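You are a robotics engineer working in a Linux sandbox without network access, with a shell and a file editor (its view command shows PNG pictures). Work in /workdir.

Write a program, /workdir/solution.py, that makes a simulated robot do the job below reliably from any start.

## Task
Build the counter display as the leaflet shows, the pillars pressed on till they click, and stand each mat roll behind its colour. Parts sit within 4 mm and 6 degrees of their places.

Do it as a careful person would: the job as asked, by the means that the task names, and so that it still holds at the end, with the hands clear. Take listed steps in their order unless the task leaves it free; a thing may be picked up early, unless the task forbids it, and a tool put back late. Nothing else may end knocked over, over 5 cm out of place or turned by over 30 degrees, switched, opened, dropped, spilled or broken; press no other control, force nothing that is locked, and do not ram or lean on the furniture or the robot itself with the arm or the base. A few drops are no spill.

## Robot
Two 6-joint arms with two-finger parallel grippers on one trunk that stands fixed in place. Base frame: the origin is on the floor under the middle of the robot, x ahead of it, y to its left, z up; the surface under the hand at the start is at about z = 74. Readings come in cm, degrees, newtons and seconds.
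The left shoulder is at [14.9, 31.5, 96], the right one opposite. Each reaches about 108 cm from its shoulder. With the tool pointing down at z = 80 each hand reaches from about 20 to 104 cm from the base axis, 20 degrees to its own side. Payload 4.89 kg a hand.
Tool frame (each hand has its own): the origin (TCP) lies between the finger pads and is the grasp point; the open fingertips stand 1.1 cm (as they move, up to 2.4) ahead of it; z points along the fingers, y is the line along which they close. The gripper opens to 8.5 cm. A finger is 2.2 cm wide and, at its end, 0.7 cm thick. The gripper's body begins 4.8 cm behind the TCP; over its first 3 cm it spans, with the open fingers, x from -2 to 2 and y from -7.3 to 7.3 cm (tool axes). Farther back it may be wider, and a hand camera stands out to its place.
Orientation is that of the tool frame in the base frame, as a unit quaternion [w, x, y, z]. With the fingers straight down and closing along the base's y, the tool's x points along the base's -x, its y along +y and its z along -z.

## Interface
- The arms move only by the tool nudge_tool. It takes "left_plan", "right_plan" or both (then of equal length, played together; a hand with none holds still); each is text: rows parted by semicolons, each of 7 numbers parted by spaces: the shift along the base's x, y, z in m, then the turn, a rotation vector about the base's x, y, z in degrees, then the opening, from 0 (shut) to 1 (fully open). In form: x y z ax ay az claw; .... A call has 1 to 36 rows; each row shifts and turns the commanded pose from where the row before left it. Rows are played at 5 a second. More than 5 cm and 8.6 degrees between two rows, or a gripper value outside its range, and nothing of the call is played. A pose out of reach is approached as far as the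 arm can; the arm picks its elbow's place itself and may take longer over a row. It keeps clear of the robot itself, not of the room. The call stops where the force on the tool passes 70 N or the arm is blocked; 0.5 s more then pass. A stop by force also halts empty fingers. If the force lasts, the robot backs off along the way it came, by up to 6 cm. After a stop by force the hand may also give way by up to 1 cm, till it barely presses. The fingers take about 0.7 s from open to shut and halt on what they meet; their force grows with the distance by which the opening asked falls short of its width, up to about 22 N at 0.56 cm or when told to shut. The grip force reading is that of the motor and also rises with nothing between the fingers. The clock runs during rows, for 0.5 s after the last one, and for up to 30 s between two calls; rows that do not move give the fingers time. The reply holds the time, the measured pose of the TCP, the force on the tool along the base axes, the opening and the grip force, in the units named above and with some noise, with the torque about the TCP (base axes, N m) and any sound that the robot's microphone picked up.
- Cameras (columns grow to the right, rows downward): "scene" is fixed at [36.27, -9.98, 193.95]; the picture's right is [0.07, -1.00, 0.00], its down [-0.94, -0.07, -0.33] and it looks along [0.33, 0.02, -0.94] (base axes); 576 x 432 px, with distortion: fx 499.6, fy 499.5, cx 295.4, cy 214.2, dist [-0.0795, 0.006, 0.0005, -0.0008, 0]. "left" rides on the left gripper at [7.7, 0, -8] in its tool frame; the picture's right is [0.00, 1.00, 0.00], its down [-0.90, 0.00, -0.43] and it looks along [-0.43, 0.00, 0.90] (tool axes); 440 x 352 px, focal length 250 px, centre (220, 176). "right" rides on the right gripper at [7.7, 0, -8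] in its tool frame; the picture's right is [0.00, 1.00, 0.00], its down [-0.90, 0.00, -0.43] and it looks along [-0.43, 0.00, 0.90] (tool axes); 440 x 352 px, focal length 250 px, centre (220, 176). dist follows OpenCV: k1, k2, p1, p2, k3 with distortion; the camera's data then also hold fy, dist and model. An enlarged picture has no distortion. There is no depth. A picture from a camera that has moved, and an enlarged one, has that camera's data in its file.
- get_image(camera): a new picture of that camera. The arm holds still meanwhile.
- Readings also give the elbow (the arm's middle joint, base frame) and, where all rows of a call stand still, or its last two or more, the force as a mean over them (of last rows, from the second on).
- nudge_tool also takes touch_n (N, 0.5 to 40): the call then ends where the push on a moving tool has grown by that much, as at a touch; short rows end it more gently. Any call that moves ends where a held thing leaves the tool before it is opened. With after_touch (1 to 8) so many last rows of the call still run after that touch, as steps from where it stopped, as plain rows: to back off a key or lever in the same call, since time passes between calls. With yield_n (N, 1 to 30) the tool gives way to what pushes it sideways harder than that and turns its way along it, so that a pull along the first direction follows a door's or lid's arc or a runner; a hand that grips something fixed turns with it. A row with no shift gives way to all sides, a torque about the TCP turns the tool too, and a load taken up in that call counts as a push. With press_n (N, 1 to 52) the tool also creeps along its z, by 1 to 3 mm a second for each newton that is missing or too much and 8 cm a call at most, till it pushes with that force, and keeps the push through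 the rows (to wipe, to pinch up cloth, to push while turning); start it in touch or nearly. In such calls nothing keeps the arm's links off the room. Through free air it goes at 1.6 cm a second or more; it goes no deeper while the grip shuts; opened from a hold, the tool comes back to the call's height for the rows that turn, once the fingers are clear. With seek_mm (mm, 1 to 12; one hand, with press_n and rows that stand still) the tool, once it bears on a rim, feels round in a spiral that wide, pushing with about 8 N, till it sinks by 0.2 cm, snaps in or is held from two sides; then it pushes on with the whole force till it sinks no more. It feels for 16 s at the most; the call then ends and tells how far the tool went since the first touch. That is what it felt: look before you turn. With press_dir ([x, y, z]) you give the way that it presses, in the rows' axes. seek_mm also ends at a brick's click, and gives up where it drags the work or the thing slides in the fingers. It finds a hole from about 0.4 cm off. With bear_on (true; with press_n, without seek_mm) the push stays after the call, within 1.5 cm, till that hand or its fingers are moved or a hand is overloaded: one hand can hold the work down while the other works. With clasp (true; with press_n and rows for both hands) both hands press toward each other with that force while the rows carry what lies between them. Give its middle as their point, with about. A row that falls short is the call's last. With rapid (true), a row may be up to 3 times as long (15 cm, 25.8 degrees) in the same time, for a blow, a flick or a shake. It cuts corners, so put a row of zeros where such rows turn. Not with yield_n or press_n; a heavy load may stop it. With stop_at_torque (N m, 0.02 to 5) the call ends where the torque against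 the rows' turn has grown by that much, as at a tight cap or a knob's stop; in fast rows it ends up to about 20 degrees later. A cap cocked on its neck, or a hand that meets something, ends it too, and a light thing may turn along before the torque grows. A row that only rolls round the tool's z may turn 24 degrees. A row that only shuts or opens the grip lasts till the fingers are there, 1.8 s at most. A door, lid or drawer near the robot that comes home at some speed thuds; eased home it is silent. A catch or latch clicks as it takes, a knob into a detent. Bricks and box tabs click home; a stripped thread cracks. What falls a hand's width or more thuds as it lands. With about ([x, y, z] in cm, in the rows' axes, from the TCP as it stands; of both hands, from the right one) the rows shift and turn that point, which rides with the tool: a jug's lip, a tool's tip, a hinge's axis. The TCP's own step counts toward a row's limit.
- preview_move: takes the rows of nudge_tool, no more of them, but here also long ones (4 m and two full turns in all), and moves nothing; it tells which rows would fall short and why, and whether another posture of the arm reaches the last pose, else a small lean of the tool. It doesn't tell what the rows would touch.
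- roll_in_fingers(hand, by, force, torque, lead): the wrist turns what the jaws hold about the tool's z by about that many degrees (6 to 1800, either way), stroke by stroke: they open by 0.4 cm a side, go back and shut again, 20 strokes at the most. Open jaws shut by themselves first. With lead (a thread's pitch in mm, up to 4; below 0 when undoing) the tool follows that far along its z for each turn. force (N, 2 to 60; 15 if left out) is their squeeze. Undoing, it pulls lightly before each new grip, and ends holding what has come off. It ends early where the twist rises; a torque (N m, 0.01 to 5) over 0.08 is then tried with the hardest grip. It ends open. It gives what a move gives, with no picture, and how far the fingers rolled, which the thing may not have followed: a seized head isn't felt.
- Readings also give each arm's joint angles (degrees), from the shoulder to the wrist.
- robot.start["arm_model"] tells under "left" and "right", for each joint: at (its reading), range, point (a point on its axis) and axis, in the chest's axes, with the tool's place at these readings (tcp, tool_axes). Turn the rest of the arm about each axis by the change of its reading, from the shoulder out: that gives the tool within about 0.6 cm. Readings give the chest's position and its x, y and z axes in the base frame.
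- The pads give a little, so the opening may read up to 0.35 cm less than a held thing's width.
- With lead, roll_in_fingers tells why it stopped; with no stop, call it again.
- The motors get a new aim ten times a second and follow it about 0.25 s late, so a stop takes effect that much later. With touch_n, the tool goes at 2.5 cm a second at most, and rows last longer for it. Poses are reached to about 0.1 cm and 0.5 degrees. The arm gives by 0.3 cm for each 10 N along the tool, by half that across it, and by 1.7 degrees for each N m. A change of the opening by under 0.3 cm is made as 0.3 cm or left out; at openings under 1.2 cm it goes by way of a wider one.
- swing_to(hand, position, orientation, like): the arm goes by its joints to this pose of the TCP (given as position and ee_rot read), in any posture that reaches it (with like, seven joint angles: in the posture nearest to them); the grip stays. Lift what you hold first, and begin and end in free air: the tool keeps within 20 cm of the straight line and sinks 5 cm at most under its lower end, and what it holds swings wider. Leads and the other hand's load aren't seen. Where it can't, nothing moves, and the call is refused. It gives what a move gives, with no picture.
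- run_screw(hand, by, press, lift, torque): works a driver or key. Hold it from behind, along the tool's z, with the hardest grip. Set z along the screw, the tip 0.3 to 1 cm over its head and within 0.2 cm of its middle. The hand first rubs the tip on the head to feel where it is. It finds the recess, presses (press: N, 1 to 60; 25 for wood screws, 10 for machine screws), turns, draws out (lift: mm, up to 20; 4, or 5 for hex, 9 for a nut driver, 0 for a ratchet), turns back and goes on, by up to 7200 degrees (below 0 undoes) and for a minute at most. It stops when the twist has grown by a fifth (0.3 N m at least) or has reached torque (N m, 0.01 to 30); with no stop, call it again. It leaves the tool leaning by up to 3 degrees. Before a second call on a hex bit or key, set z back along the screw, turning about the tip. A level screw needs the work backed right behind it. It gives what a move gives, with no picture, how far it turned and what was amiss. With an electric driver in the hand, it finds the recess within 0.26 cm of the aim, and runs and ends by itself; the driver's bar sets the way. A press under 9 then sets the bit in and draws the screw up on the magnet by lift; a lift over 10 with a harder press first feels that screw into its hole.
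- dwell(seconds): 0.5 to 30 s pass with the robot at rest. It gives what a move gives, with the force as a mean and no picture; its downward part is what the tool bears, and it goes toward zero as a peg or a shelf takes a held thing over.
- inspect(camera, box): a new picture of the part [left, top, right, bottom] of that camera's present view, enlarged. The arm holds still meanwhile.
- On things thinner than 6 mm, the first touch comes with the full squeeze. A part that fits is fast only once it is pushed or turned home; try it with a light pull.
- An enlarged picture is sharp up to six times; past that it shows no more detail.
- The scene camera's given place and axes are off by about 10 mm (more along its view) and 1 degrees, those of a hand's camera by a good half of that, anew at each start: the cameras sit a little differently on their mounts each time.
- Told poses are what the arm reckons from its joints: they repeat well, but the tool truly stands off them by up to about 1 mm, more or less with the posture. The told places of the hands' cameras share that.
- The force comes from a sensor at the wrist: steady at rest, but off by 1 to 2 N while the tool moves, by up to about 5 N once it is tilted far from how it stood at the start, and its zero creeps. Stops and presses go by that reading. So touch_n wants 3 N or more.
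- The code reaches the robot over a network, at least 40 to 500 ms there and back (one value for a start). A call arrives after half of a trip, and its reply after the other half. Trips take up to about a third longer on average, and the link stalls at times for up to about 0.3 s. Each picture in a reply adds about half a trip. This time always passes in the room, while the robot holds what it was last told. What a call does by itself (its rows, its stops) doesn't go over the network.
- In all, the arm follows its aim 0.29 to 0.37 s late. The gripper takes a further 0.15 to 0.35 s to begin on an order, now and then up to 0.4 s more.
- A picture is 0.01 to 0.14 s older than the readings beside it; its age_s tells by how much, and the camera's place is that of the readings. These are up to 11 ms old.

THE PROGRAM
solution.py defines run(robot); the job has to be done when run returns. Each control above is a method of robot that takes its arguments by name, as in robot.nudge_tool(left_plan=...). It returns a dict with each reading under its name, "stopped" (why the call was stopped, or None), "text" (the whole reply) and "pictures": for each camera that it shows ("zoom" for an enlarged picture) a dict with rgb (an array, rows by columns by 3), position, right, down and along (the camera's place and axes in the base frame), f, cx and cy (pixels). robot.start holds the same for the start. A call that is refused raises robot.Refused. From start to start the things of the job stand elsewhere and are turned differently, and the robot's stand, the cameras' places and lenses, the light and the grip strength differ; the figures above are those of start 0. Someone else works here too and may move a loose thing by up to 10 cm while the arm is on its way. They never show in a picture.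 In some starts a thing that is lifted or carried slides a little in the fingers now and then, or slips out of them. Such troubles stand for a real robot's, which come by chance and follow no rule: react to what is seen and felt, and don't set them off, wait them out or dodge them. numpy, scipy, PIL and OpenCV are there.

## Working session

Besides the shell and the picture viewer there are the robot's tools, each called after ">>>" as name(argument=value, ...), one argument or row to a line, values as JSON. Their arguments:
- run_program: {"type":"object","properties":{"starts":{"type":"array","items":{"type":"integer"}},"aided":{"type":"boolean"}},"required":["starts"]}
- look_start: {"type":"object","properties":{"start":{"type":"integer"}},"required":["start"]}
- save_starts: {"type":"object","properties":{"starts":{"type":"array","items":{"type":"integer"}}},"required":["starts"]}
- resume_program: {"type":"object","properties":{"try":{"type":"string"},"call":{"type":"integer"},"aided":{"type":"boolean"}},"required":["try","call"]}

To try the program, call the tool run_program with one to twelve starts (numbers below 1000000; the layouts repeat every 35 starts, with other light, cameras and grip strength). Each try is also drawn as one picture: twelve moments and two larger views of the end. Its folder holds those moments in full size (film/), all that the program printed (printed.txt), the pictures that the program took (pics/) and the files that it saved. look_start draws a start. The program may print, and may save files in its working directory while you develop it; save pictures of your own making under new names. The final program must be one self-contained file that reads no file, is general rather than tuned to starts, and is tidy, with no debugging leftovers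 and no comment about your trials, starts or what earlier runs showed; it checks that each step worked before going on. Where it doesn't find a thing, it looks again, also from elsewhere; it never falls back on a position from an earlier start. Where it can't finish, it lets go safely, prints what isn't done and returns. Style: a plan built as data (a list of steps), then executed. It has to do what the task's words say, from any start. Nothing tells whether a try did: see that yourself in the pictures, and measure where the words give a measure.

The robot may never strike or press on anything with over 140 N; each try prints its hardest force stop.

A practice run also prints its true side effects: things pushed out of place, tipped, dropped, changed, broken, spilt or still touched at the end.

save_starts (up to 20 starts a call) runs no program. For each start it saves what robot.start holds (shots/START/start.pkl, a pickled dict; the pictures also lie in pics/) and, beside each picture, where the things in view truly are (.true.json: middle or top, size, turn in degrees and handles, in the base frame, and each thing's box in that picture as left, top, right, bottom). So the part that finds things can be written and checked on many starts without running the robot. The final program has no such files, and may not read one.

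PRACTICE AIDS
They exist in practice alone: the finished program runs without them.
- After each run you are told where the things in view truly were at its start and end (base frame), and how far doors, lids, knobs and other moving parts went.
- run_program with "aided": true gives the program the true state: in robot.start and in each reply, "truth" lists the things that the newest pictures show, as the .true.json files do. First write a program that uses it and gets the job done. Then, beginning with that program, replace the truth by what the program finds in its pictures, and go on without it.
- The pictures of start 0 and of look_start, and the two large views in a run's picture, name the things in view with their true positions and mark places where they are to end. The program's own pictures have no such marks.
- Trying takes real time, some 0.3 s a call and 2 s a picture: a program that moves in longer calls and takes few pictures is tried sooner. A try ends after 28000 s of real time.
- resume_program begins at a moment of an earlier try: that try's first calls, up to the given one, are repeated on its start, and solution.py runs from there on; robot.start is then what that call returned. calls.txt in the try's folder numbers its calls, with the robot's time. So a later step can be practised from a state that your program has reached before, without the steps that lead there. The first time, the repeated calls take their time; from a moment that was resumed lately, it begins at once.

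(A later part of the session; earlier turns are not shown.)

```bash
cd /workdir && ls && wc -l src/*.py && cat src/p6_job.py
```

```text
__pycache__
cal0.py
cal1.py
cal2.py
cal3.py
col0.py
col1.py
dev.py
e1.py
e2.py
e3.py
e4.py
e5.py
ed.py
fit0.py
lay.py
lib0.py
mk.sh
mkdev.sh
mont.py
ov0.py
pics
runs
sheet.py
shots
show.py
sm.py
solution.py
src
src_019
src_025
st.py
st2.py
start0
t1.py
t10.py
t11.py
t12.py
t13.py
t14.py
t15.py
t16.py
t17.py
t18.py
t19.py
t2.py
t20.py
t21.py
t22.py
t23.py
t24.py
t25.py
t26.py
t27.py
t28.py
t29.py
t3.py
t30.py
t31.py
t32.py
t33.py
t34.py
t35.py
t36.py
t37.py
t4.py
t5.py
t6.py
t7.py
t8.py
t9.py
tab.py
truth.py
v
wrap.py
x0.npy
z.py
  160 src/p1_geometry.py
  131 src/p2_things.py
  393 src/p3_vision.py
  357 src/p4_motion.py
  213 src/p5_cell.py
  488 src/p6_job.py
 1742 total


# ---------------------------------------------------------------- picking up and setting down

HEADROOM = 2.5


def with_holder(work, part):
    holders = [holder for holder in work.loose("card holder") if distance(holder.pose, part.pose) < 3]
    return [part] + (holders if part.kind == "card" else [])


def examine(work, pillar):
    """A closer look at a lying pillar, to tell at which end its peg is."""
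    arm = work.take_turn("left" if pillar.middle()[1] > 0 else "right")
    work.view(arm, [pillar], (26, 32, 40), lambda sights, _: 5 * np.linalg.norm(sights + UP, axis=1))
    pictures = [arm.picture(np.vstack([pillar.corners() - 2, pillar.corners() + 2]))]
    guesses, others = variants(pillar), work.all_but(pillar)
    for guess in guesses:
        fit(pictures, [guess], [sliding([guess])], others, ROUGH + FINE)
    pillar.pose = max(guesses, key=lambda guess: support(pictures, [guess], others, 0.12)).pose
    if not follow(pictures, [pillar], [pillar], work.things):
        raise Trouble("the pillar is not where it was")


def watch(work, arm, things):
    """Brings the other hand's camera to where it sees what this hand handles, and these things."""
    face, weight = things[0].pose[:3, 1], 9 if things[0].kind == "card" else 1
    work.view(work.other(arm), things, (34, 44, 56),
              lambda sights, _: 6 * np.abs(sights[:, 2] + 0.5) - weight * np.abs(sights @ face))


def watcher_picture(work, arm, around):
    picture = work.other(arm).picture(around)
    picture.blot(arm.balls()[:len(hand_balls(0))], 0.6)
    return picture


def between_pads(tool, pose, hold):
    """The jaws centre a part and turn it to lie flat between them; along them it stays as it is."""
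    slack = inv(tool) @ pose @ hold
    pitch = turn_between(np.eye(4), slack)[1]
    return tool @ offset([slack[0, 3], 0, slack[2, 3], 0, pitch, 0]) @ inv(hold)


def approach(work, source, side, number):
    """Brings an open hand to just before its grip on a part; returns the arm."""
    arm = work.take_turn(side)
    work.tried.append((side, number))
    work.travel(arm, source.best(side, number)[1] @ shift(z=-APPROACH), source.handling.opening)
    return arm


def pick_up(work, arm, source, number):
    part, handling = source.part, source.handling
    hold, group = handling.grips[number][1], with_holder(work, part)
    on_part = inv(part.pose) @ source.best(arm.side, number)[1]
    around = np.vstack([part.corners() - 1, part.corners() + 1])
    if part.kind == "card":
        watch(work, arm, [part])
    picture = watcher_picture(work, arm, around) if part.kind == "card" else arm.picture(around)
    if not follow([picture], [part], group, work.things):
        raise Trouble(f"the {part.kind} is not where it was")
    goal = part.pose @ on_part
    arm.go(goal @ shift(z=-APPROACH))
    if arm.feel(goal, 5) and distance(arm.tool, goal) > 0.3:
        arm.go(arm.tool @ shift(z=-APPROACH))
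        raise Trouble(f"something is in the way to the {part.kind}")
    arm.go(goal)
    arm.set_opening(0)
    if not arm.holds(part):
        let_go(arm, part)
        raise Trouble(f"the fingers missed the {part.kind}")
    twin = min(handling.twins, key=lambda t: np.abs(inv(t @ hold) @ on_part - np.eye(4)).sum())
    part.pose = part.pose @ twin
    motion = between_pads(arm.tool, part.pose, hold) @ inv(part.pose)
    for thing in group:
        thing.pose = motion @ thing.pose
    part.squeeze = arm.gap / handling.width if part.kind in COLUMNS else 1.0
    arm.hold(part)
    arm.grip, arm.origin = number, part.pose
    gripped, axis = arm.tool, part.pose[:3, 2] * np.sign(part.pose[2, 2])
    try:
        arm.go(shift(*(axis if axis[2] > 0.95 else UP) * (source.rise + 0.5)) @ gripped, 1.2)
    except Trouble:
        if arm.holds(part):
            arm.feel(gripped, 4)
            let_go(arm, part)
        raise


def let_go(arm, part):
    """Eases the grip, so that the part settles between the pads, then opens and backs off."""
    arm.hold(None)
    part.squeeze = 1.0
    arm.play([arm.tool] * 3, HANDLING[part.kind].width + 0.4)
    arm.set_opening(HANDLING[part.kind].opening)
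    arm.go(arm.tool @ shift(z=-APPROACH), 1.5)


def set_down(work, arm, pose):
    """Lowers the load at a free place till it bears on something, and lets go of it."""
    part = arm.load
    rise = rise_to_free(Thing(part.kind, pose), work.all_but(part))
    work.park(work.other(arm))
    work.travel(arm, shift(z=rise + HEADROOM) @ pose @ inv(arm.in_hand))
    find_in_hand(work, arm, [arm.picture(part.corners())])
    arm.go(shift(z=rise) @ pose @ inv(arm.in_hand), 1.0)
    arm.feel(shift(z=-1.5) @ pose @ inv(arm.in_hand), 4)
    let_go(arm, part)


def free_places(work, part, near):
    """The stances of a part on the bare table, the nearest to this point first."""
    others = work.all_but(part)
    rests = [turn(z=yaw) for yaw in (range(0, 360, 30) if part.kind == "deck" else [0])]
    if part.is_rod() and part.is_lying():
        rests += [turn(z=yaw) @ RESTS[part.kind][1][0] for yaw in range(0, 360, 45)]
    for x, y in sorted(GRID[::8, ::8].reshape(-1, 2), key=lambda place: np.linalg.norm(place - near)):
        for rest in rests:
            resting = Thing(part.kind, shift(x, y, TABLE_TOP) @ rest)
            body = resting.solids()[0]
            if min(cv2.pointPolygonTest(work.table, at[:2].tolist(), True) for at in body.corners()) < 0:
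                continue
            balls = body.balls()
            if min((other.gap(balls[:, :3]) - balls[:, 3]).min() for other in others) > 2.5:
                yield Stance(resting, others, HEADROOM)


def put_down(work, arm):
    """Frees a hand of its load: the card goes back into its holder, other parts onto the table."""
    if arm.load.kind == "card":
        return set_down(work, arm, arm.origin)
    for stop in free_places(work, arm.load, arm.origin[:2, 3]):
        pose = stop.gripped(arm.side, arm.grip)
        tools = [shift(z=height) @ pose @ inv(arm.in_hand) for height in (0, stop.lift)]
        if stop.best(arm.side, arm.grip)[0] < 2 and reachable(arm.side, tools).all():
            return set_down(work, arm, pose)
    raise Trouble(f"no room for the {arm.load.kind}")


def move_over(work, source, target):
    """Takes a part to a place on the table from which one grip brings it to its target."""
    if choose_grip(source, source)[0] < np.inf:
        for stop in free_places(work, source.part, target.part.middle()[:2] - (12, 0)):
            cost, side, number = choose_grip(source, stop, work.tried)
            if cost < np.inf and choose_grip(stop, target)[0] < 8:
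                arm = approach(work, source, side, number)
                pick_up(work, arm, source, number)
                return set_down(work, arm, stop.gripped(side, number))
    raise Trouble(f"no grip serves for the {source.part.kind}")


# ---------------------------------------------------------------- putting in

# How far a part may be off in the fingers: slid down, turned as well, anyhow, or once measured.
SLID = np.array([0.1, 0.08, 0.5, 0.4, 0.3, 0.4])
TURNED = np.array([0.1, 0.08, 0.5, 0.4, 4.0, 0.4])
ASKEW = np.array([1.0, 0.1, 1.0, 1.0, 10.0, 1.0])
STEADY = np.array([0.08, 0.04, 0.1, 0.2, 0.2, 0.2])
ACROSS = np.array([0, 1, 0, 1, 0, 1])  # which of these go across the pads
# Where else a part may have got to in the fingers, how far off that may be, and how doubtful it is.
SLIPS = [(shift(z=-1), SLID, 0.04), (shift(z=-2), SLID, 0.08), (shift(z=-0.5), ASKEW, 0.15)]
SLIPS += [(turn(y=pitch), TURNED, 0.04) for pitch in either_way(5, 11)]
WIDE_SLIPS = [(shift(x), ASKEW, 0.12) for x in either_way(2, 4, 6)]
CLICK_FORCE = 20
WATCHED = ("deck", "card")  # the hand that holds these cannot see where they go
AIMS = 0.3 * np.vstack([np.zeros((2, 3)), circle(6)[[1, 4, 2, 5, 0, 3]], 2 * circle(4)])


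def level_frame(tool):
    """The frame at the fingers with z upward and y along the line on which they close."""
    return placed(turn(z=np.degrees(np.arctan2(-tool[0, 1], tool[1, 1]))), tool[:3, 3])


def play_in_hand(arm, part, play):
    return Freedom([part], play * HANDLING[part.kind].give ** ACROSS, [level_frame(arm.tool)])


def find_in_hand(work, arm, pictures):
    """Measures how the load sits in the fingers, in which it may have slid or turned."""
    part, others, frame = arm.load, work.all_but(arm.load), level_frame(arm.tool)
    start = between_pads(arm.tool, part.pose, HANDLING[part.kind].grips[arm.grip][1])

    def fitted(slip, play, doubt):
        guess = replace(part, pose=frame @ slip @ inv(frame) @ start)
        fit(pictures, [guess], [play_in_hand(arm, guess, play)], others, ROUGH + FINE)
        return max(support([p], [guess], others, 0.12) for p in pictures) - doubt, guess

    def better(best, rivals, apart):
        """A rival counts only where it differs from the simpler guess by more than the noise."""
        unlike = [rival for rival in rivals if np.abs(rival[1].corners() - best[1].corners()).max() > apart]
        return max([best] + unlike, key=lambda pair: pair[0])

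    score, guess = better(fitted(np.eye(4), SLID, 0), [fitted(np.eye(4), TURNED, 0)], 0.3)
    if score < 0.75:
        slips = SLIPS + WIDE_SLIPS * (part.kind in WATCHED)
        score, guess = better((score, guess), [fitted(*slip) for slip in slips], 0.5)
    if score > 0.3:
        part.pose = guess.pose
        arm.hold(part)


def pictures_of(work, arm, part, seat, enlarged=True):
    """Pictures of a part and its seat: that of the working hand, then that of the watching one."""
    carrier = work.carrier()
    around = (carrier.pose @ seat)[:3, 3] + (4 if part.kind == "pillar" else 7) * circle(8)
    pictures = [arm.picture(np.vstack([part.corners(), around]) if enlarged else None)]
    if part.kind in WATCHED:
        both = np.vstack([part.corners(), carrier.corners()])
        pictures.append(watcher_picture(work, arm, both if enlarged else None))
    return pictures


def relate(work, pictures, part, freedom):
    """Fits a part and the display in the same pictures; tells whether the display is there."""
    marks, before = work.marks(), [member.pose for member in work.display]
    cameras = [Freedom([picture], [0.12] * 3 + [0.2] * 3) for picture in pictures]
    follow(pictures, marks, work.display, work.things, 0.7)
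    fit(pictures, marks + [part], [sliding(work.display, 0.3), freedom] + cameras, work.things, FINE)
    if support(pictures, marks, work.things) > needed(marks[0]):
        return True
    for member, pose in zip(work.display, before):
        member.pose = pose
    return False


def sight_in(work, arm, seat):
    """Measures how the load sits in the hand and where the display stands; False if it is gone."""
    part = arm.load
    pictures = pictures_of(work, arm, part, seat)
    find_in_hand(work, arm, pictures)
    if not relate(work, pictures, part, play_in_hand(arm, part, STEADY)):
        part.pose = arm.tool @ arm.in_hand
        return False
    arm.hold(part)
    return True


def hover(work, arm, place):
    """Carries the load to above its place on the base; returns the seat on the carrier."""
    part = arm.load
    target = Stance(Thing(part.kind, work.display[0].pose @ place), work.all_but(part), HEADROOM)
    if target.best(arm.side, arm.grip)[0] == np.inf:
        raise Trouble(f"this grip does not serve for the {part.kind}")
    seated = target.gripped(arm.side, arm.grip)
    work.park(work.other(arm))
    work.travel(arm, shift(z=target.lift) @ seated @ inv(arm.in_hand))
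    if part.kind in WATCHED:
        watch(work, arm, [part] + work.marks())
    return inv(work.carrier().pose) @ seated, target.rise


def line_up(work, arm, seat, rise):
    """Brings the load straight over its seat, so high above it; False if the display is gone."""
    for _ in range(4):
        if not sight_in(work, arm, seat):
            return False
        wanted = shift(z=rise) @ work.carrier().pose @ seat
        error = replace(arm.load, pose=wanted).corners() - arm.load.corners()
        if np.abs(error[:, :2]).max() > 1.0:
            arm.go(shift(z=HEADROOM) @ wanted @ inv(arm.in_hand), 1.0)
            continue
        arm.go(wanted @ inv(arm.in_hand), 1.0)
        if np.abs(error[:, :2]).max() < 0.15 and np.abs(error[:, 2]).max() < HEADROOM + 0.5:
            break
    return True


def sits(work, part, seat):
    found, wanted = part.corners(), replace(part, pose=work.carrier().pose @ seat).corners()
    return (np.abs(np.sort(found[:, 2]) - np.sort(wanted[:, 2])).max() < 0.55
            and np.linalg.norm((found - wanted).mean(0)[:2]) < 0.75)


def put_in(work, arm, place):
    """Carries the load to its place and lowers it in; returns its seat on the carrier."""
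    part = arm.load
    seat, rise = hover(work, arm, place)
    for aim in AIMS:
        if not line_up(work, arm, seat, rise):
            pictures = pictures_of(work, arm, part, seat, False)
            work.rise(arm, 12)
            if not work.locate_display(pictures + pictures_of(work, arm, part, seat, False), work.things):
                raise Trouble("the display is not where it was")
            seat, rise = hover(work, arm, place)
            continue
        aside = shift(*level_frame(arm.tool)[:3, :3] @ aim)
        goal = aside @ work.carrier().pose @ seat @ inv(arm.in_hand)
        if any(aim):
            arm.go(shift(z=rise) @ goal)
        arm.feel(shift(z=-0.9) @ goal, 9 if part.kind == "pillar" else 6)
        if part.kind == "pillar" and 0.45 < arm.tool[2, 3] - goal[2, 3] < 1.8:
            arm.seek(CLICK_FORCE)
        short = arm.tool[2, 3] - goal[2, 3]
        if part.kind == "pillar" and "snap" in arm.heard:
            return seat
        if part.kind in COLUMNS and short < 4:
            return seat  # it is through the deck, which would come along if it were drawn out askew
        # A wide part that is caught at one end turns in the fingers, so the height alone is no proof.
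        if short < 0.45 and (part.kind not in WATCHED or sight_in(work, arm, seat) and sits(work, part, seat)):
            return seat
        arm.go(shift(z=max(rise, short + 1.2)) @ goal, 1.0)
    raise Trouble(f"the {part.kind} does not go in")


def press_home(arm, force):
    """Pushes straight down; tells whether the catch has clicked."""
    if "snap" not in arm.heard:
        arm.feel(shift(z=-2.0) @ arm.tool, force, 0.25)
    return "snap" in arm.heard


def press_with_fingertips(arm, pillar):
    """Pushes on a pillar's peg with the shut fingers, harder than its catch can withstand."""
    corner = np.sign(arm.tool[2, 0]) * -1.0 * min(abs(arm.tool[2, 0]) * 8, 1)
    on_peg = placed(arm.tool, apply(pillar.pose, 7.1 * UP)) @ shift(-corner, 0, -fingertip(0))
    start = arm.tool
    arm.go(shift(z=2) @ start)
    arm.set_opening(0)
    arm.go(shift(z=1.5) @ on_peg)
    arm.feel(shift(z=-0.5) @ on_peg, 4)
    press_home(arm, 28)
    arm.go(shift(z=2) @ start)
    arm.set_opening(HANDLING["pillar"].opening)


def check_seat(work, arm, part, seat):
    """Looks at the part just let go of; it has to sit in its seat."""
    pictures = pictures_of(work, arm, part, seat)
    if not relate(work, pictures, part, Freedom([part], [0.3, 0.3, 0.5, 2, 2, 2 * (part.kind in WATCHED)])):
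        raise Trouble("the display is not where it was")
    if max(support([picture], [part], work.things) for picture in pictures) < 0.35:
        raise Trouble(f"the {part.kind} is not in its seat")
    if not sits(work, part, seat):
        raise Trouble(f"the {part.kind} does not sit right")
    part.pose = work.carrier().pose @ seat


# ---------------------------------------------------------------- the job

ATTEMPTS, ROUNDS = 5, 3


@dataclass
class Step:
    """One part to be fitted, its place on the base and, once done, the part that sits there."""
    kind: str
    place: np.ndarray
    name: str
    part: Thing = None

    def finish(self, work, part):
        self.part = part
        work.display.append(part)

    def is_open(self, work):
        return self.part not in work.display


def make_plan(base):
    """The leaflet's steps. Of like parts the farthest go first, so the hand need not pass them."""
    def farthest_first(places, side):
        shoulder = apply(inv(base.pose) @ MIRROR[side], SHOULDER)[:2]
        return sorted(places, key=lambda place: -np.linalg.norm(place - shoulder))

    colour_at = {x: kind for kind, x in COLUMNS.items()}
    plan = [Step("pillar", shift(x, y, 2.0), f"pillar {number + 1} on its stud")
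            for number, (x, y) in enumerate(farthest_first(STUDS, "right"))]
    plan += [Step("deck", shift(z=8.0), "the deck on the pillars")]
    plan += [Step(colour_at[x], shift(x, y, 1.2), f"the {'front' if y < 0 else 'back'} {colour_at[x]}")
             for x, y in farthest_first(RECESSES, "left")]
    return plan + [Step("card", shift(0, SLOT, 8.6), "the header card in its slot")]


def choose_part(work, step):
    """The loose part that suits a step best, as it stands and as it is to stand."""
    seated = Thing(step.kind, work.display[0].pose @ step.place)
    parts = work.loose(step.kind)
    in_the_way = [part for part in parts if seated.gap(part.middle()) < 2]
    if not parts:
        raise Trouble(f"no {step.kind} is to be seen")
    return min(((Stance(part, work.all_but(part), skews=SKEWS if step.kind == "card" else (0,)),
                 Stance(seated, work.all_but(part), HEADROOM)) for part in in_the_way or parts),
               key=lambda stances: choose_grip(*stances, work.tried)[0])


def fetch(work, step):
    """Takes a part for this step with a grip that serves at its place; returns arm and part."""
    for arm in work.loaded():
        return arm, arm.load
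    source, target = choose_part(work, step)
    # A pillar or roll that already stands in its seat is not lifted: it might take more along.
    stays = source.part.is_rod() and sits(work, source.part, work.seat(step.place))
    if step.kind == "pillar" and source.part.is_lying():
        examine(work, source.part)
        source, target = choose_part(work, step)
    if choose_grip(source, target)[0] >= BLIND and step.kind != "card" and not stays:
        move_over(work, source, target)
        source, target = choose_part(work, step)
    cost, side, number = choose_grip(source, target, work.tried)
    if cost == np.inf:
        raise Trouble(f"no grip serves for the {step.kind}")
    arm = approach(work, source, side, number)
    if not stays:
        pick_up(work, arm, source, number)
    return arm, source.part


def fit_part(work, step):
    arm, part = fetch(work, step)
    seat, arm.heard = work.seat(step.place), ""
    if arm.load:
        seat = put_in(work, arm, step.place)
        clicked = step.kind == "pillar" and press_home(arm, CLICK_FORCE)
        part.pose = work.carrier().pose @ seat
        if clicked:
            step.finish(work, part)
            return let_go(arm, part)
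        let_go(arm, part)
    check_seat(work, arm, part, seat)
    if step.kind == "pillar":
        press_with_fingertips(arm, part)
        check_seat(work, arm, part, seat)
    step.finish(work, part)


def free_hands(work, keep=None):
    """Forgets a load that is gone and puts down one that is held, unless it is of this kind."""
    for arm in work.loaded():
        if not arm.holds(arm.load):
            work.things.remove(arm.load)
            arm.hold(None)
        elif arm.load.kind != keep:
            put_down(work, arm)


def carry_out(work, step):
    """Does a step; after a trouble it surveys the table and tries anew."""
    work.tried = []
    for work.setbacks in range(ATTEMPTS):
        try:
            if work.setbacks:
                free_hands(work, keep="card" if work.setbacks != 3 else None)
                work.survey()
            if step.is_open(work):
                fit_part(work, step)
            return
        except Trouble as trouble:
            print(f"{step.name}: {trouble}")
    raise Trouble(f"gave up on {step.name}")


def withdraw(work):
    """Leaves the hands empty and clear of everything."""
    try:
        free_hands(work)
    except Trouble as trouble:
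        print(trouble)
        for arm in work.loaded():
            arm.feel(placed(arm.tool, at_height(arm.tool[:2, 3], 0)), 4)
            let_go(arm, arm.load)
    work.park_both()


def open_steps(work, plan):
    return [step for step in plan if step.is_open(work)]


def run(robot):
    work, plan = Workplace(robot), []
    try:
        work.survey(work.calibrate())
        plan = make_plan(work.display[0])
        for _ in range(ROUNDS):
            for step in open_steps(work, plan):
                carry_out(work, step)
            work.survey()
            if not open_steps(work, plan):
                break
    except Trouble as trouble:
        print(trouble)
    try:
        withdraw(work)
    except Trouble as trouble:
        print(f"clearing the hands: {trouble}")
    undone = [step.name for step in open_steps(work, plan)] if plan else ["everything"]
    print("Not done: " + ", ".join(undone) if undone else "The display is built.")
```

```bash
cd /workdir && cat src/p1_geometry.py src/p2_things.py
```

```text
"""Builds the counter display: pillars, deck, mat rolls, header card.

Lengths are in cm, angles in degrees, poses are 4 x 4 matrices in the base frame.
"""
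from dataclasses import dataclass, replace
from itertools import product

import cv2
import numpy as np
from scipy.spatial.distance import cdist
from scipy.spatial.transform import Rotation


class Trouble(Exception):
    """Something did not go as planned; the step looks again and tries anew."""


# ---------------------------------------------------------------- poses

def shift(x=0.0, y=0.0, z=0.0):
    pose = np.eye(4)
    pose[:3, 3] = x, y, z
    return pose


def turn(x=0.0, y=0.0, z=0.0):
    pose = np.eye(4)
    pose[:3, :3] = cv2.Rodrigues(np.radians([float(x), float(y), float(z)]))[0]
    return pose


def offset(six):
    return shift(*six[:3]) @ turn(*six[3:])


def apply(pose, points):
    return np.asarray(points, float) @ pose[:3, :3].T + pose[:3, 3]


def placed(pose, position):
    pose = pose.copy()
    pose[:3, 3] = position
    return pose


def turn_between(a, b):
    return Rotation.from_matrix(b[:3, :3] @ a[:3, :3].T).as_rotvec(degrees=True)


def distance(a, b):
    return np.linalg.norm(a[:3, 3] - b[:3, 3])


def yaw_of(pose):
    return np.degrees(np.arctan2(pose[1, 0], pose[0, 0]))


def straight(a, b, step=2.0, sweep=6.0):
    """The poses after a, up to b, on the straight way."""
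    way, angle = b[:3, 3] - a[:3, 3], turn_between(a, b)
    count = int(max(1, np.ceil(np.linalg.norm(way) / step), np.ceil(np.linalg.norm(angle) / sweep)))
    return [placed(turn(*angle * k / count) @ a, a[:3, 3] + way * k / count)
            for k in range(1, count + 1)]


inv = np.linalg.inv
UP = np.array([0.0, 0.0, 1.0])
DOWN = turn(y=180)


def pointing(heading, tilt, roll=0.0):
    """The tool with its fingers down, leaning by tilt towards heading."""
    return turn(z=heading) @ turn(y=-tilt) @ DOWN @ turn(z=roll)


# ---------------------------------------------------------------- the robot's shape

SHOULDER = np.array([6.0, -42.0, 96.0])
UPPER_ARM, FOREARM, WRIST_SIDE, WRIST_LINK, HAND_LENGTH = 42.5, 39.2, 13.4, 10.0, 24.2
JOINT_LOW = np.array([-150.0, -80.0, 9.0, -60.0, 14.0, -171.0])
JOINT_HIGH = np.array([150.0, 108.0, 155.0, 265.0, 166.0, 171.0])
MIRROR = {"right": np.eye(4), "left": np.diag([1.0, -1.0, 1.0, 1.0])}
FULL_GAP = 8.5
CAMERA = shift(7.7, 0, -8) @ turn(y=-25.47) @ turn(z=90)


def solve_arm(side, tools):
    """Joint angles (NaN where out of reach) and the elbow and wrist points for tool poses."""
    mirror = MIRROR[side]
    tools = mirror @ np.reshape(tools, (-1, 4, 4)) @ mirror
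    x, z = tools[:, :3, 0], tools[:, :3, 2]
    wrist = tools[:, :3, 3] - HAND_LENGTH * z - SHOULDER
    radius = np.hypot(wrist[:, 0], wrist[:, 1])
    heading = np.arctan2(wrist[:, 1], wrist[:, 0]) - np.arcsin(np.minimum(WRIST_SIDE / radius, 1))
    ahead = np.column_stack([np.cos(heading), np.sin(heading), 0 * heading])
    inward = np.cross(UP, ahead)
    pitch = np.arctan2((z * ahead).sum(1), -z[:, 2])
    link = np.cos(pitch)[:, None] * ahead + np.sin(pitch)[:, None] * UP
    knuckle = wrist - WRIST_LINK * link
    out, up = (knuckle * ahead).sum(1), knuckle[:, 2]
    cosine = (out ** 2 + up ** 2 - UPPER_ARM ** 2 - FOREARM ** 2) / (2 * UPPER_ARM * FOREARM)
    bend = np.arccos(np.clip(cosine, -1, 1))
    lift = np.arctan2(out, up) - np.arctan2(FOREARM * np.sin(bend), UPPER_ARM + FOREARM * np.cos(bend))
    swing = np.arccos(np.clip((z * inward).sum(1), -1, 1))
    roll = np.arctan2(-(np.cross(link, x) * z).sum(1), -(link * x).sum(1))
    joints = np.degrees(np.column_stack([heading, lift, bend, pitch + lift + bend, swing, roll]))
    joints[((joints < JOINT_LOW) | (joints > JOINT_HIGH)).any(1)] = np.nan
    elbow = UPPER_ARM * (np.sin(lift)[:, None] * ahead + np.cos(lift)[:, None] * UP)
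    points = np.stack([elbow, knuckle - WRIST_SIDE * inward, knuckle, wrist], 1) + SHOULDER
    return joints, points @ mirror[:3, :3]


def tool_at(side, joints):
    heading, lift, bend, wrist, swing, roll = joints
    tool = (shift(*SHOULDER) @ turn(z=heading) @ turn(y=lift) @ shift(z=UPPER_ARM)
            @ turn(y=bend) @ shift(0, WRIST_SIDE, FOREARM) @ turn(y=-wrist) @ shift(WRIST_LINK)
            @ turn(x=90 - swing) @ DOWN @ turn(z=roll) @ shift(z=HAND_LENGTH))
    return MIRROR[side] @ tool @ MIRROR[side]


def reachable(side, tools):
    return np.isfinite(solve_arm(side, tools)[0][:, 0])


def fingertip(gap):
    """How far the fingertips stand ahead of the TCP."""
    return np.sqrt(5.72 ** 2 - (gap / 2 - 0.6) ** 2) - 3.29


def hand_balls(gap):
    """The hand as balls (x, y, z, radius) in the tool frame."""
    tip, pad = fingertip(gap), gap / 2
    finger = [(x, pad + y, tip, 0.0) for x in (-1.1, 0, 1.1) for y in (0, 0.7)]
    finger += [(x, pad + 0.65, tip - back, 0.65) for x in (-0.5, 0.5) for back in (1.0, 1.9, 2.8, 3.7)]
    joint = np.array([pad + 2.1, tip - 4.9])
    elbow = np.array([5.3 + 0.15 * gap, -6.2 - 0.25 * gap])
    links = [(pad + 1.0, tip - 4.5), joint, (2 * joint + elbow) / 3, (joint + 2 * elbow) / 3, elbow]
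    finger += [(x, y, z, 1.0) for x in (-0.9, 0.9) for y, z in links]
    finger += [(0, 1.2, -6.7, 1.9), (0, 2.6, -8.8, 1.9), (-4.2, 0.7, -9.3, 1.5)]
    body = [(2.7 * np.cos(a), 2.7 * np.sin(a), -11.3, 1.3) for a in np.arange(8) * np.pi / 4]
    body += [(0, 0, z, 4.1) for z in (-14.0, -17.0, -20.5, -24.0, -26.5)]
    body += [(8.1, 0, -9.9, 2.1), (5.2, 0, -11.4, 1.0)]
    finger = np.array(finger, float)
    return np.vstack([finger, finger * [1, -1, 1, 1], body])


def arm_balls(side, tools, carried):
    """Centres (one set for each pose) and radii of the balls that cover arm, hand and load."""
    tools = np.reshape(tools, (-1, 4, 4))
    elbow, first, second, third = solve_arm(side, tools)[1].transpose(1, 0, 2)
    links = [elbow + (first - elbow) * k for k in np.linspace(0.2, 1.0, 8)]
    links += [first + (second - first) * k for k in (-0.15, 0.35, 0.7, 1.0)]
    links += [second + (third - second) * k for k in (-0.25, 0.5)]
    inward, shoulder = second - first, apply(MIRROR[side], SHOULDER)
    upper = [shoulder + (elbow - shoulder) * k + inward for k in (0.4, 0.6, 0.8)]
    upper += [elbow + inward * k for k in (0, 0.6, 1.2)]
    hand = carried[:, :3] @ tools[:, :3, :3].transpose(0, 2, 1) + tools[:, None, :3, 3]
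    return (np.concatenate([hand, np.stack(links + upper, 1)], 1),
            np.r_[carried[:, 3], [4.8] * len(links), [6.5] * len(upper)])



# ---------------------------------------------------------------- the things

TABLE_TOP = 74.0
TABLE, FLOOR, WHITE, DARK, WOOD, RED, PINK, PURPLE = (1 << bit for bit in range(8))


@dataclass
class Solid:
    """A box, or a rod along z. Where it has colours, its outline is looked for in pictures."""
    pose: np.ndarray
    half: np.ndarray
    colours: int
    is_rod: bool = False
    taper: float = 1.0

    def corners(self):
        x, y, z = self.half
        if self.is_rod:
            rim = circle(32) * self.half
        else:
            rim = np.array([(x, y, 0), (-x, y, 0), (-x, -y, 0), (x, -y, 0)])
        return apply(self.pose, np.vstack([rim - z * UP, self.taper * rim + z * UP]))

    def gap(self, points):
        """The signed distance of points from the surface."""
        local = np.abs((points - self.pose[:3, 3]) @ self.pose[:3, :3])
        if self.is_rod:
            local[..., 0], local[..., 1] = np.hypot(local[..., 0], local[..., 1]), 0
        over = local - self.half
        return np.linalg.norm(np.maximum(over, 0), axis=-1) + np.minimum(over.max(-1), 0)

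    def entry(self, eye, points, margin):
        """Where the rays from the eye (0) through points (1) enter; infinite where they miss."""
        size = np.maximum(self.half + margin, 1e-4)
        start = (eye - self.pose[:3, 3]) @ self.pose[:3, :3] / size
        way = (points - eye) @ self.pose[:3, :3] / size + 1e-9
        planes = np.stack([(sign - start) / way for sign in (-1, 1)])
        near, far = planes.min(0).max(1), planes.max(0).min(1)
        if self.is_rod:
            square = (way[:, :2] ** 2).sum(1)
            closest = -(way[:, :2] @ start[:2]) / square
            miss = ((start[:2] + closest[:, None] * way[:, :2]) ** 2).sum(1)
            chord = np.sqrt(np.maximum(1 - miss, 0) / square)
            near, far = np.maximum(near, closest - chord), np.minimum(far, closest + chord)
        return np.where((near < far) & (far > 0), near, np.inf)

    def balls(self):
        radius = self.half.min()
        axes = [np.linspace(-h, h, int(np.ceil(h)) + 1) for h in self.half - radius]
        centres = apply(self.pose, np.stack(np.meshgrid(*axes), -1).reshape(-1, 3))
        return np.column_stack([centres, np.full(len(centres), radius)])


def circle(count):
    angles = np.arange(count) * 2 * np.pi / count
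    return np.column_stack([np.cos(angles), np.sin(angles), 0 * angles])


def block(length, width, low, high, colours=0, y=0.0):
    return Solid(shift(0, y, (low + high) / 2), np.array([length, width, high - low]) / 2, colours)


def rod(radius, low, high, colours=0, x=0.0, y=0.0):
    half = np.array([radius, radius, (high - low) / 2])
    return Solid(shift(x, y, (low + high) / 2), half, colours, True)


def mat_roll(colour):
    """A mat roll: its ends and its label have its colour, the bands between them are white."""
    return [rod(1.6, 0, 15), rod(1.6, 0.15, 1.1, colour), rod(1.6, 1.1, 3.35, WHITE),
            rod(1.6, 3.95, 11, colour), rod(1.6, 11.65, 13.9, WHITE), rod(1.6, 13.9, 14.85, colour)]


def leaf(side, colours=0):
    """One of the two boards of the leaflet's stand."""
    return Solid(shift(0, 4.75 * side, 13.25) @ turn(x=20 * side), np.array([21, 0.15, 14.1]), colours)


# Each thing's origin is the middle of its underside; its front is towards -y.
STUDS = [(x, y) for x in (-10.4, 10.4) for y in (-5.7, 5.7)]
COLUMNS = {"red roll": -5.8, "pink roll": 0.0, "purple roll": 5.8}
ROWS = (-4.2, 1.6)
RECESSES = [(x, y) for x in COLUMNS.values() for y in ROWS]
SLOT = 5.7
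SHAPES = {
    "base": [block(24, 15, 0, 2), block(24, 15, 1.99, 2, WHITE)] + [rod(0.4, 2, 3, 0, *at) for at in STUDS],
    "pillar": [rod(0.98, 0, 6, DARK), rod(0.49, 6, 6.8, DARK),
               replace(rod(0.49, 6.8, 7.1, DARK), taper=0.6)],
    "deck": [block(24, 15, 0, 0.6, WOOD), block(18.1, 1.5, 0.6, 2.6, WOOD, SLOT)],
    "card": [block(17, 0.4, 0, 15, WHITE | RED | PINK)]
    + [block(17, 0.02, 10.5, 15, RED | PINK, y) for y in (-0.2, 0.2)],
    "roll holder": [block(19, 12.8, 0, 3.2, WOOD)],
    "card holder": [block(20, 7, 0, 1.6), block(18.1, 1.5, 1.6, 3.4)],
    "table": [block(300, 300, -30, 0)],
    "unseen": [block(140, 70, 0, 17), block(140, 30, 0, 27, 0, 28)],
    "leaflet": [leaf(-1, WHITE), leaf(1), block(41, 18.5, 0, 0.4)],
    **{kind: mat_roll(colour) for kind, colour in zip(COLUMNS, (RED, PINK, PURPLE))},
}
HOLES = {"deck": [rod(1.78, 0, 0.45, WOOD, *at) for at in RECESSES]}


@dataclass(eq=False)
class Thing:
    kind: str
    pose: np.ndarray
    squeeze: float = 1.0  # a roll gives between the fingers

    def solids(self, shapes=SHAPES):
        return [replace(solid, pose=self.pose @ solid.pose, half=solid.half * (1, self.squeeze, 1))
                for solid in shapes.get(self.kind, [])]

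    def corners(self):
        return np.vstack([solid.corners() for solid in self.solids()])

    def is_rod(self):
        return SHAPES[self.kind][0].is_rod

    def is_lying(self):
        return abs(self.pose[2, 2]) < 0.5

    def middle(self):
        return self.solids()[0].pose[:3, 3]

    def gap(self, points):
        return np.min([solid.gap(points) for solid in self.solids()], axis=0)


THE_TABLE = Thing("table", shift(90, 0, TABLE_TOP))
UNSEEN = Thing("unseen", shift(90, 0, TABLE_TOP) @ turn(z=-90))  # where things may stand before a look
```

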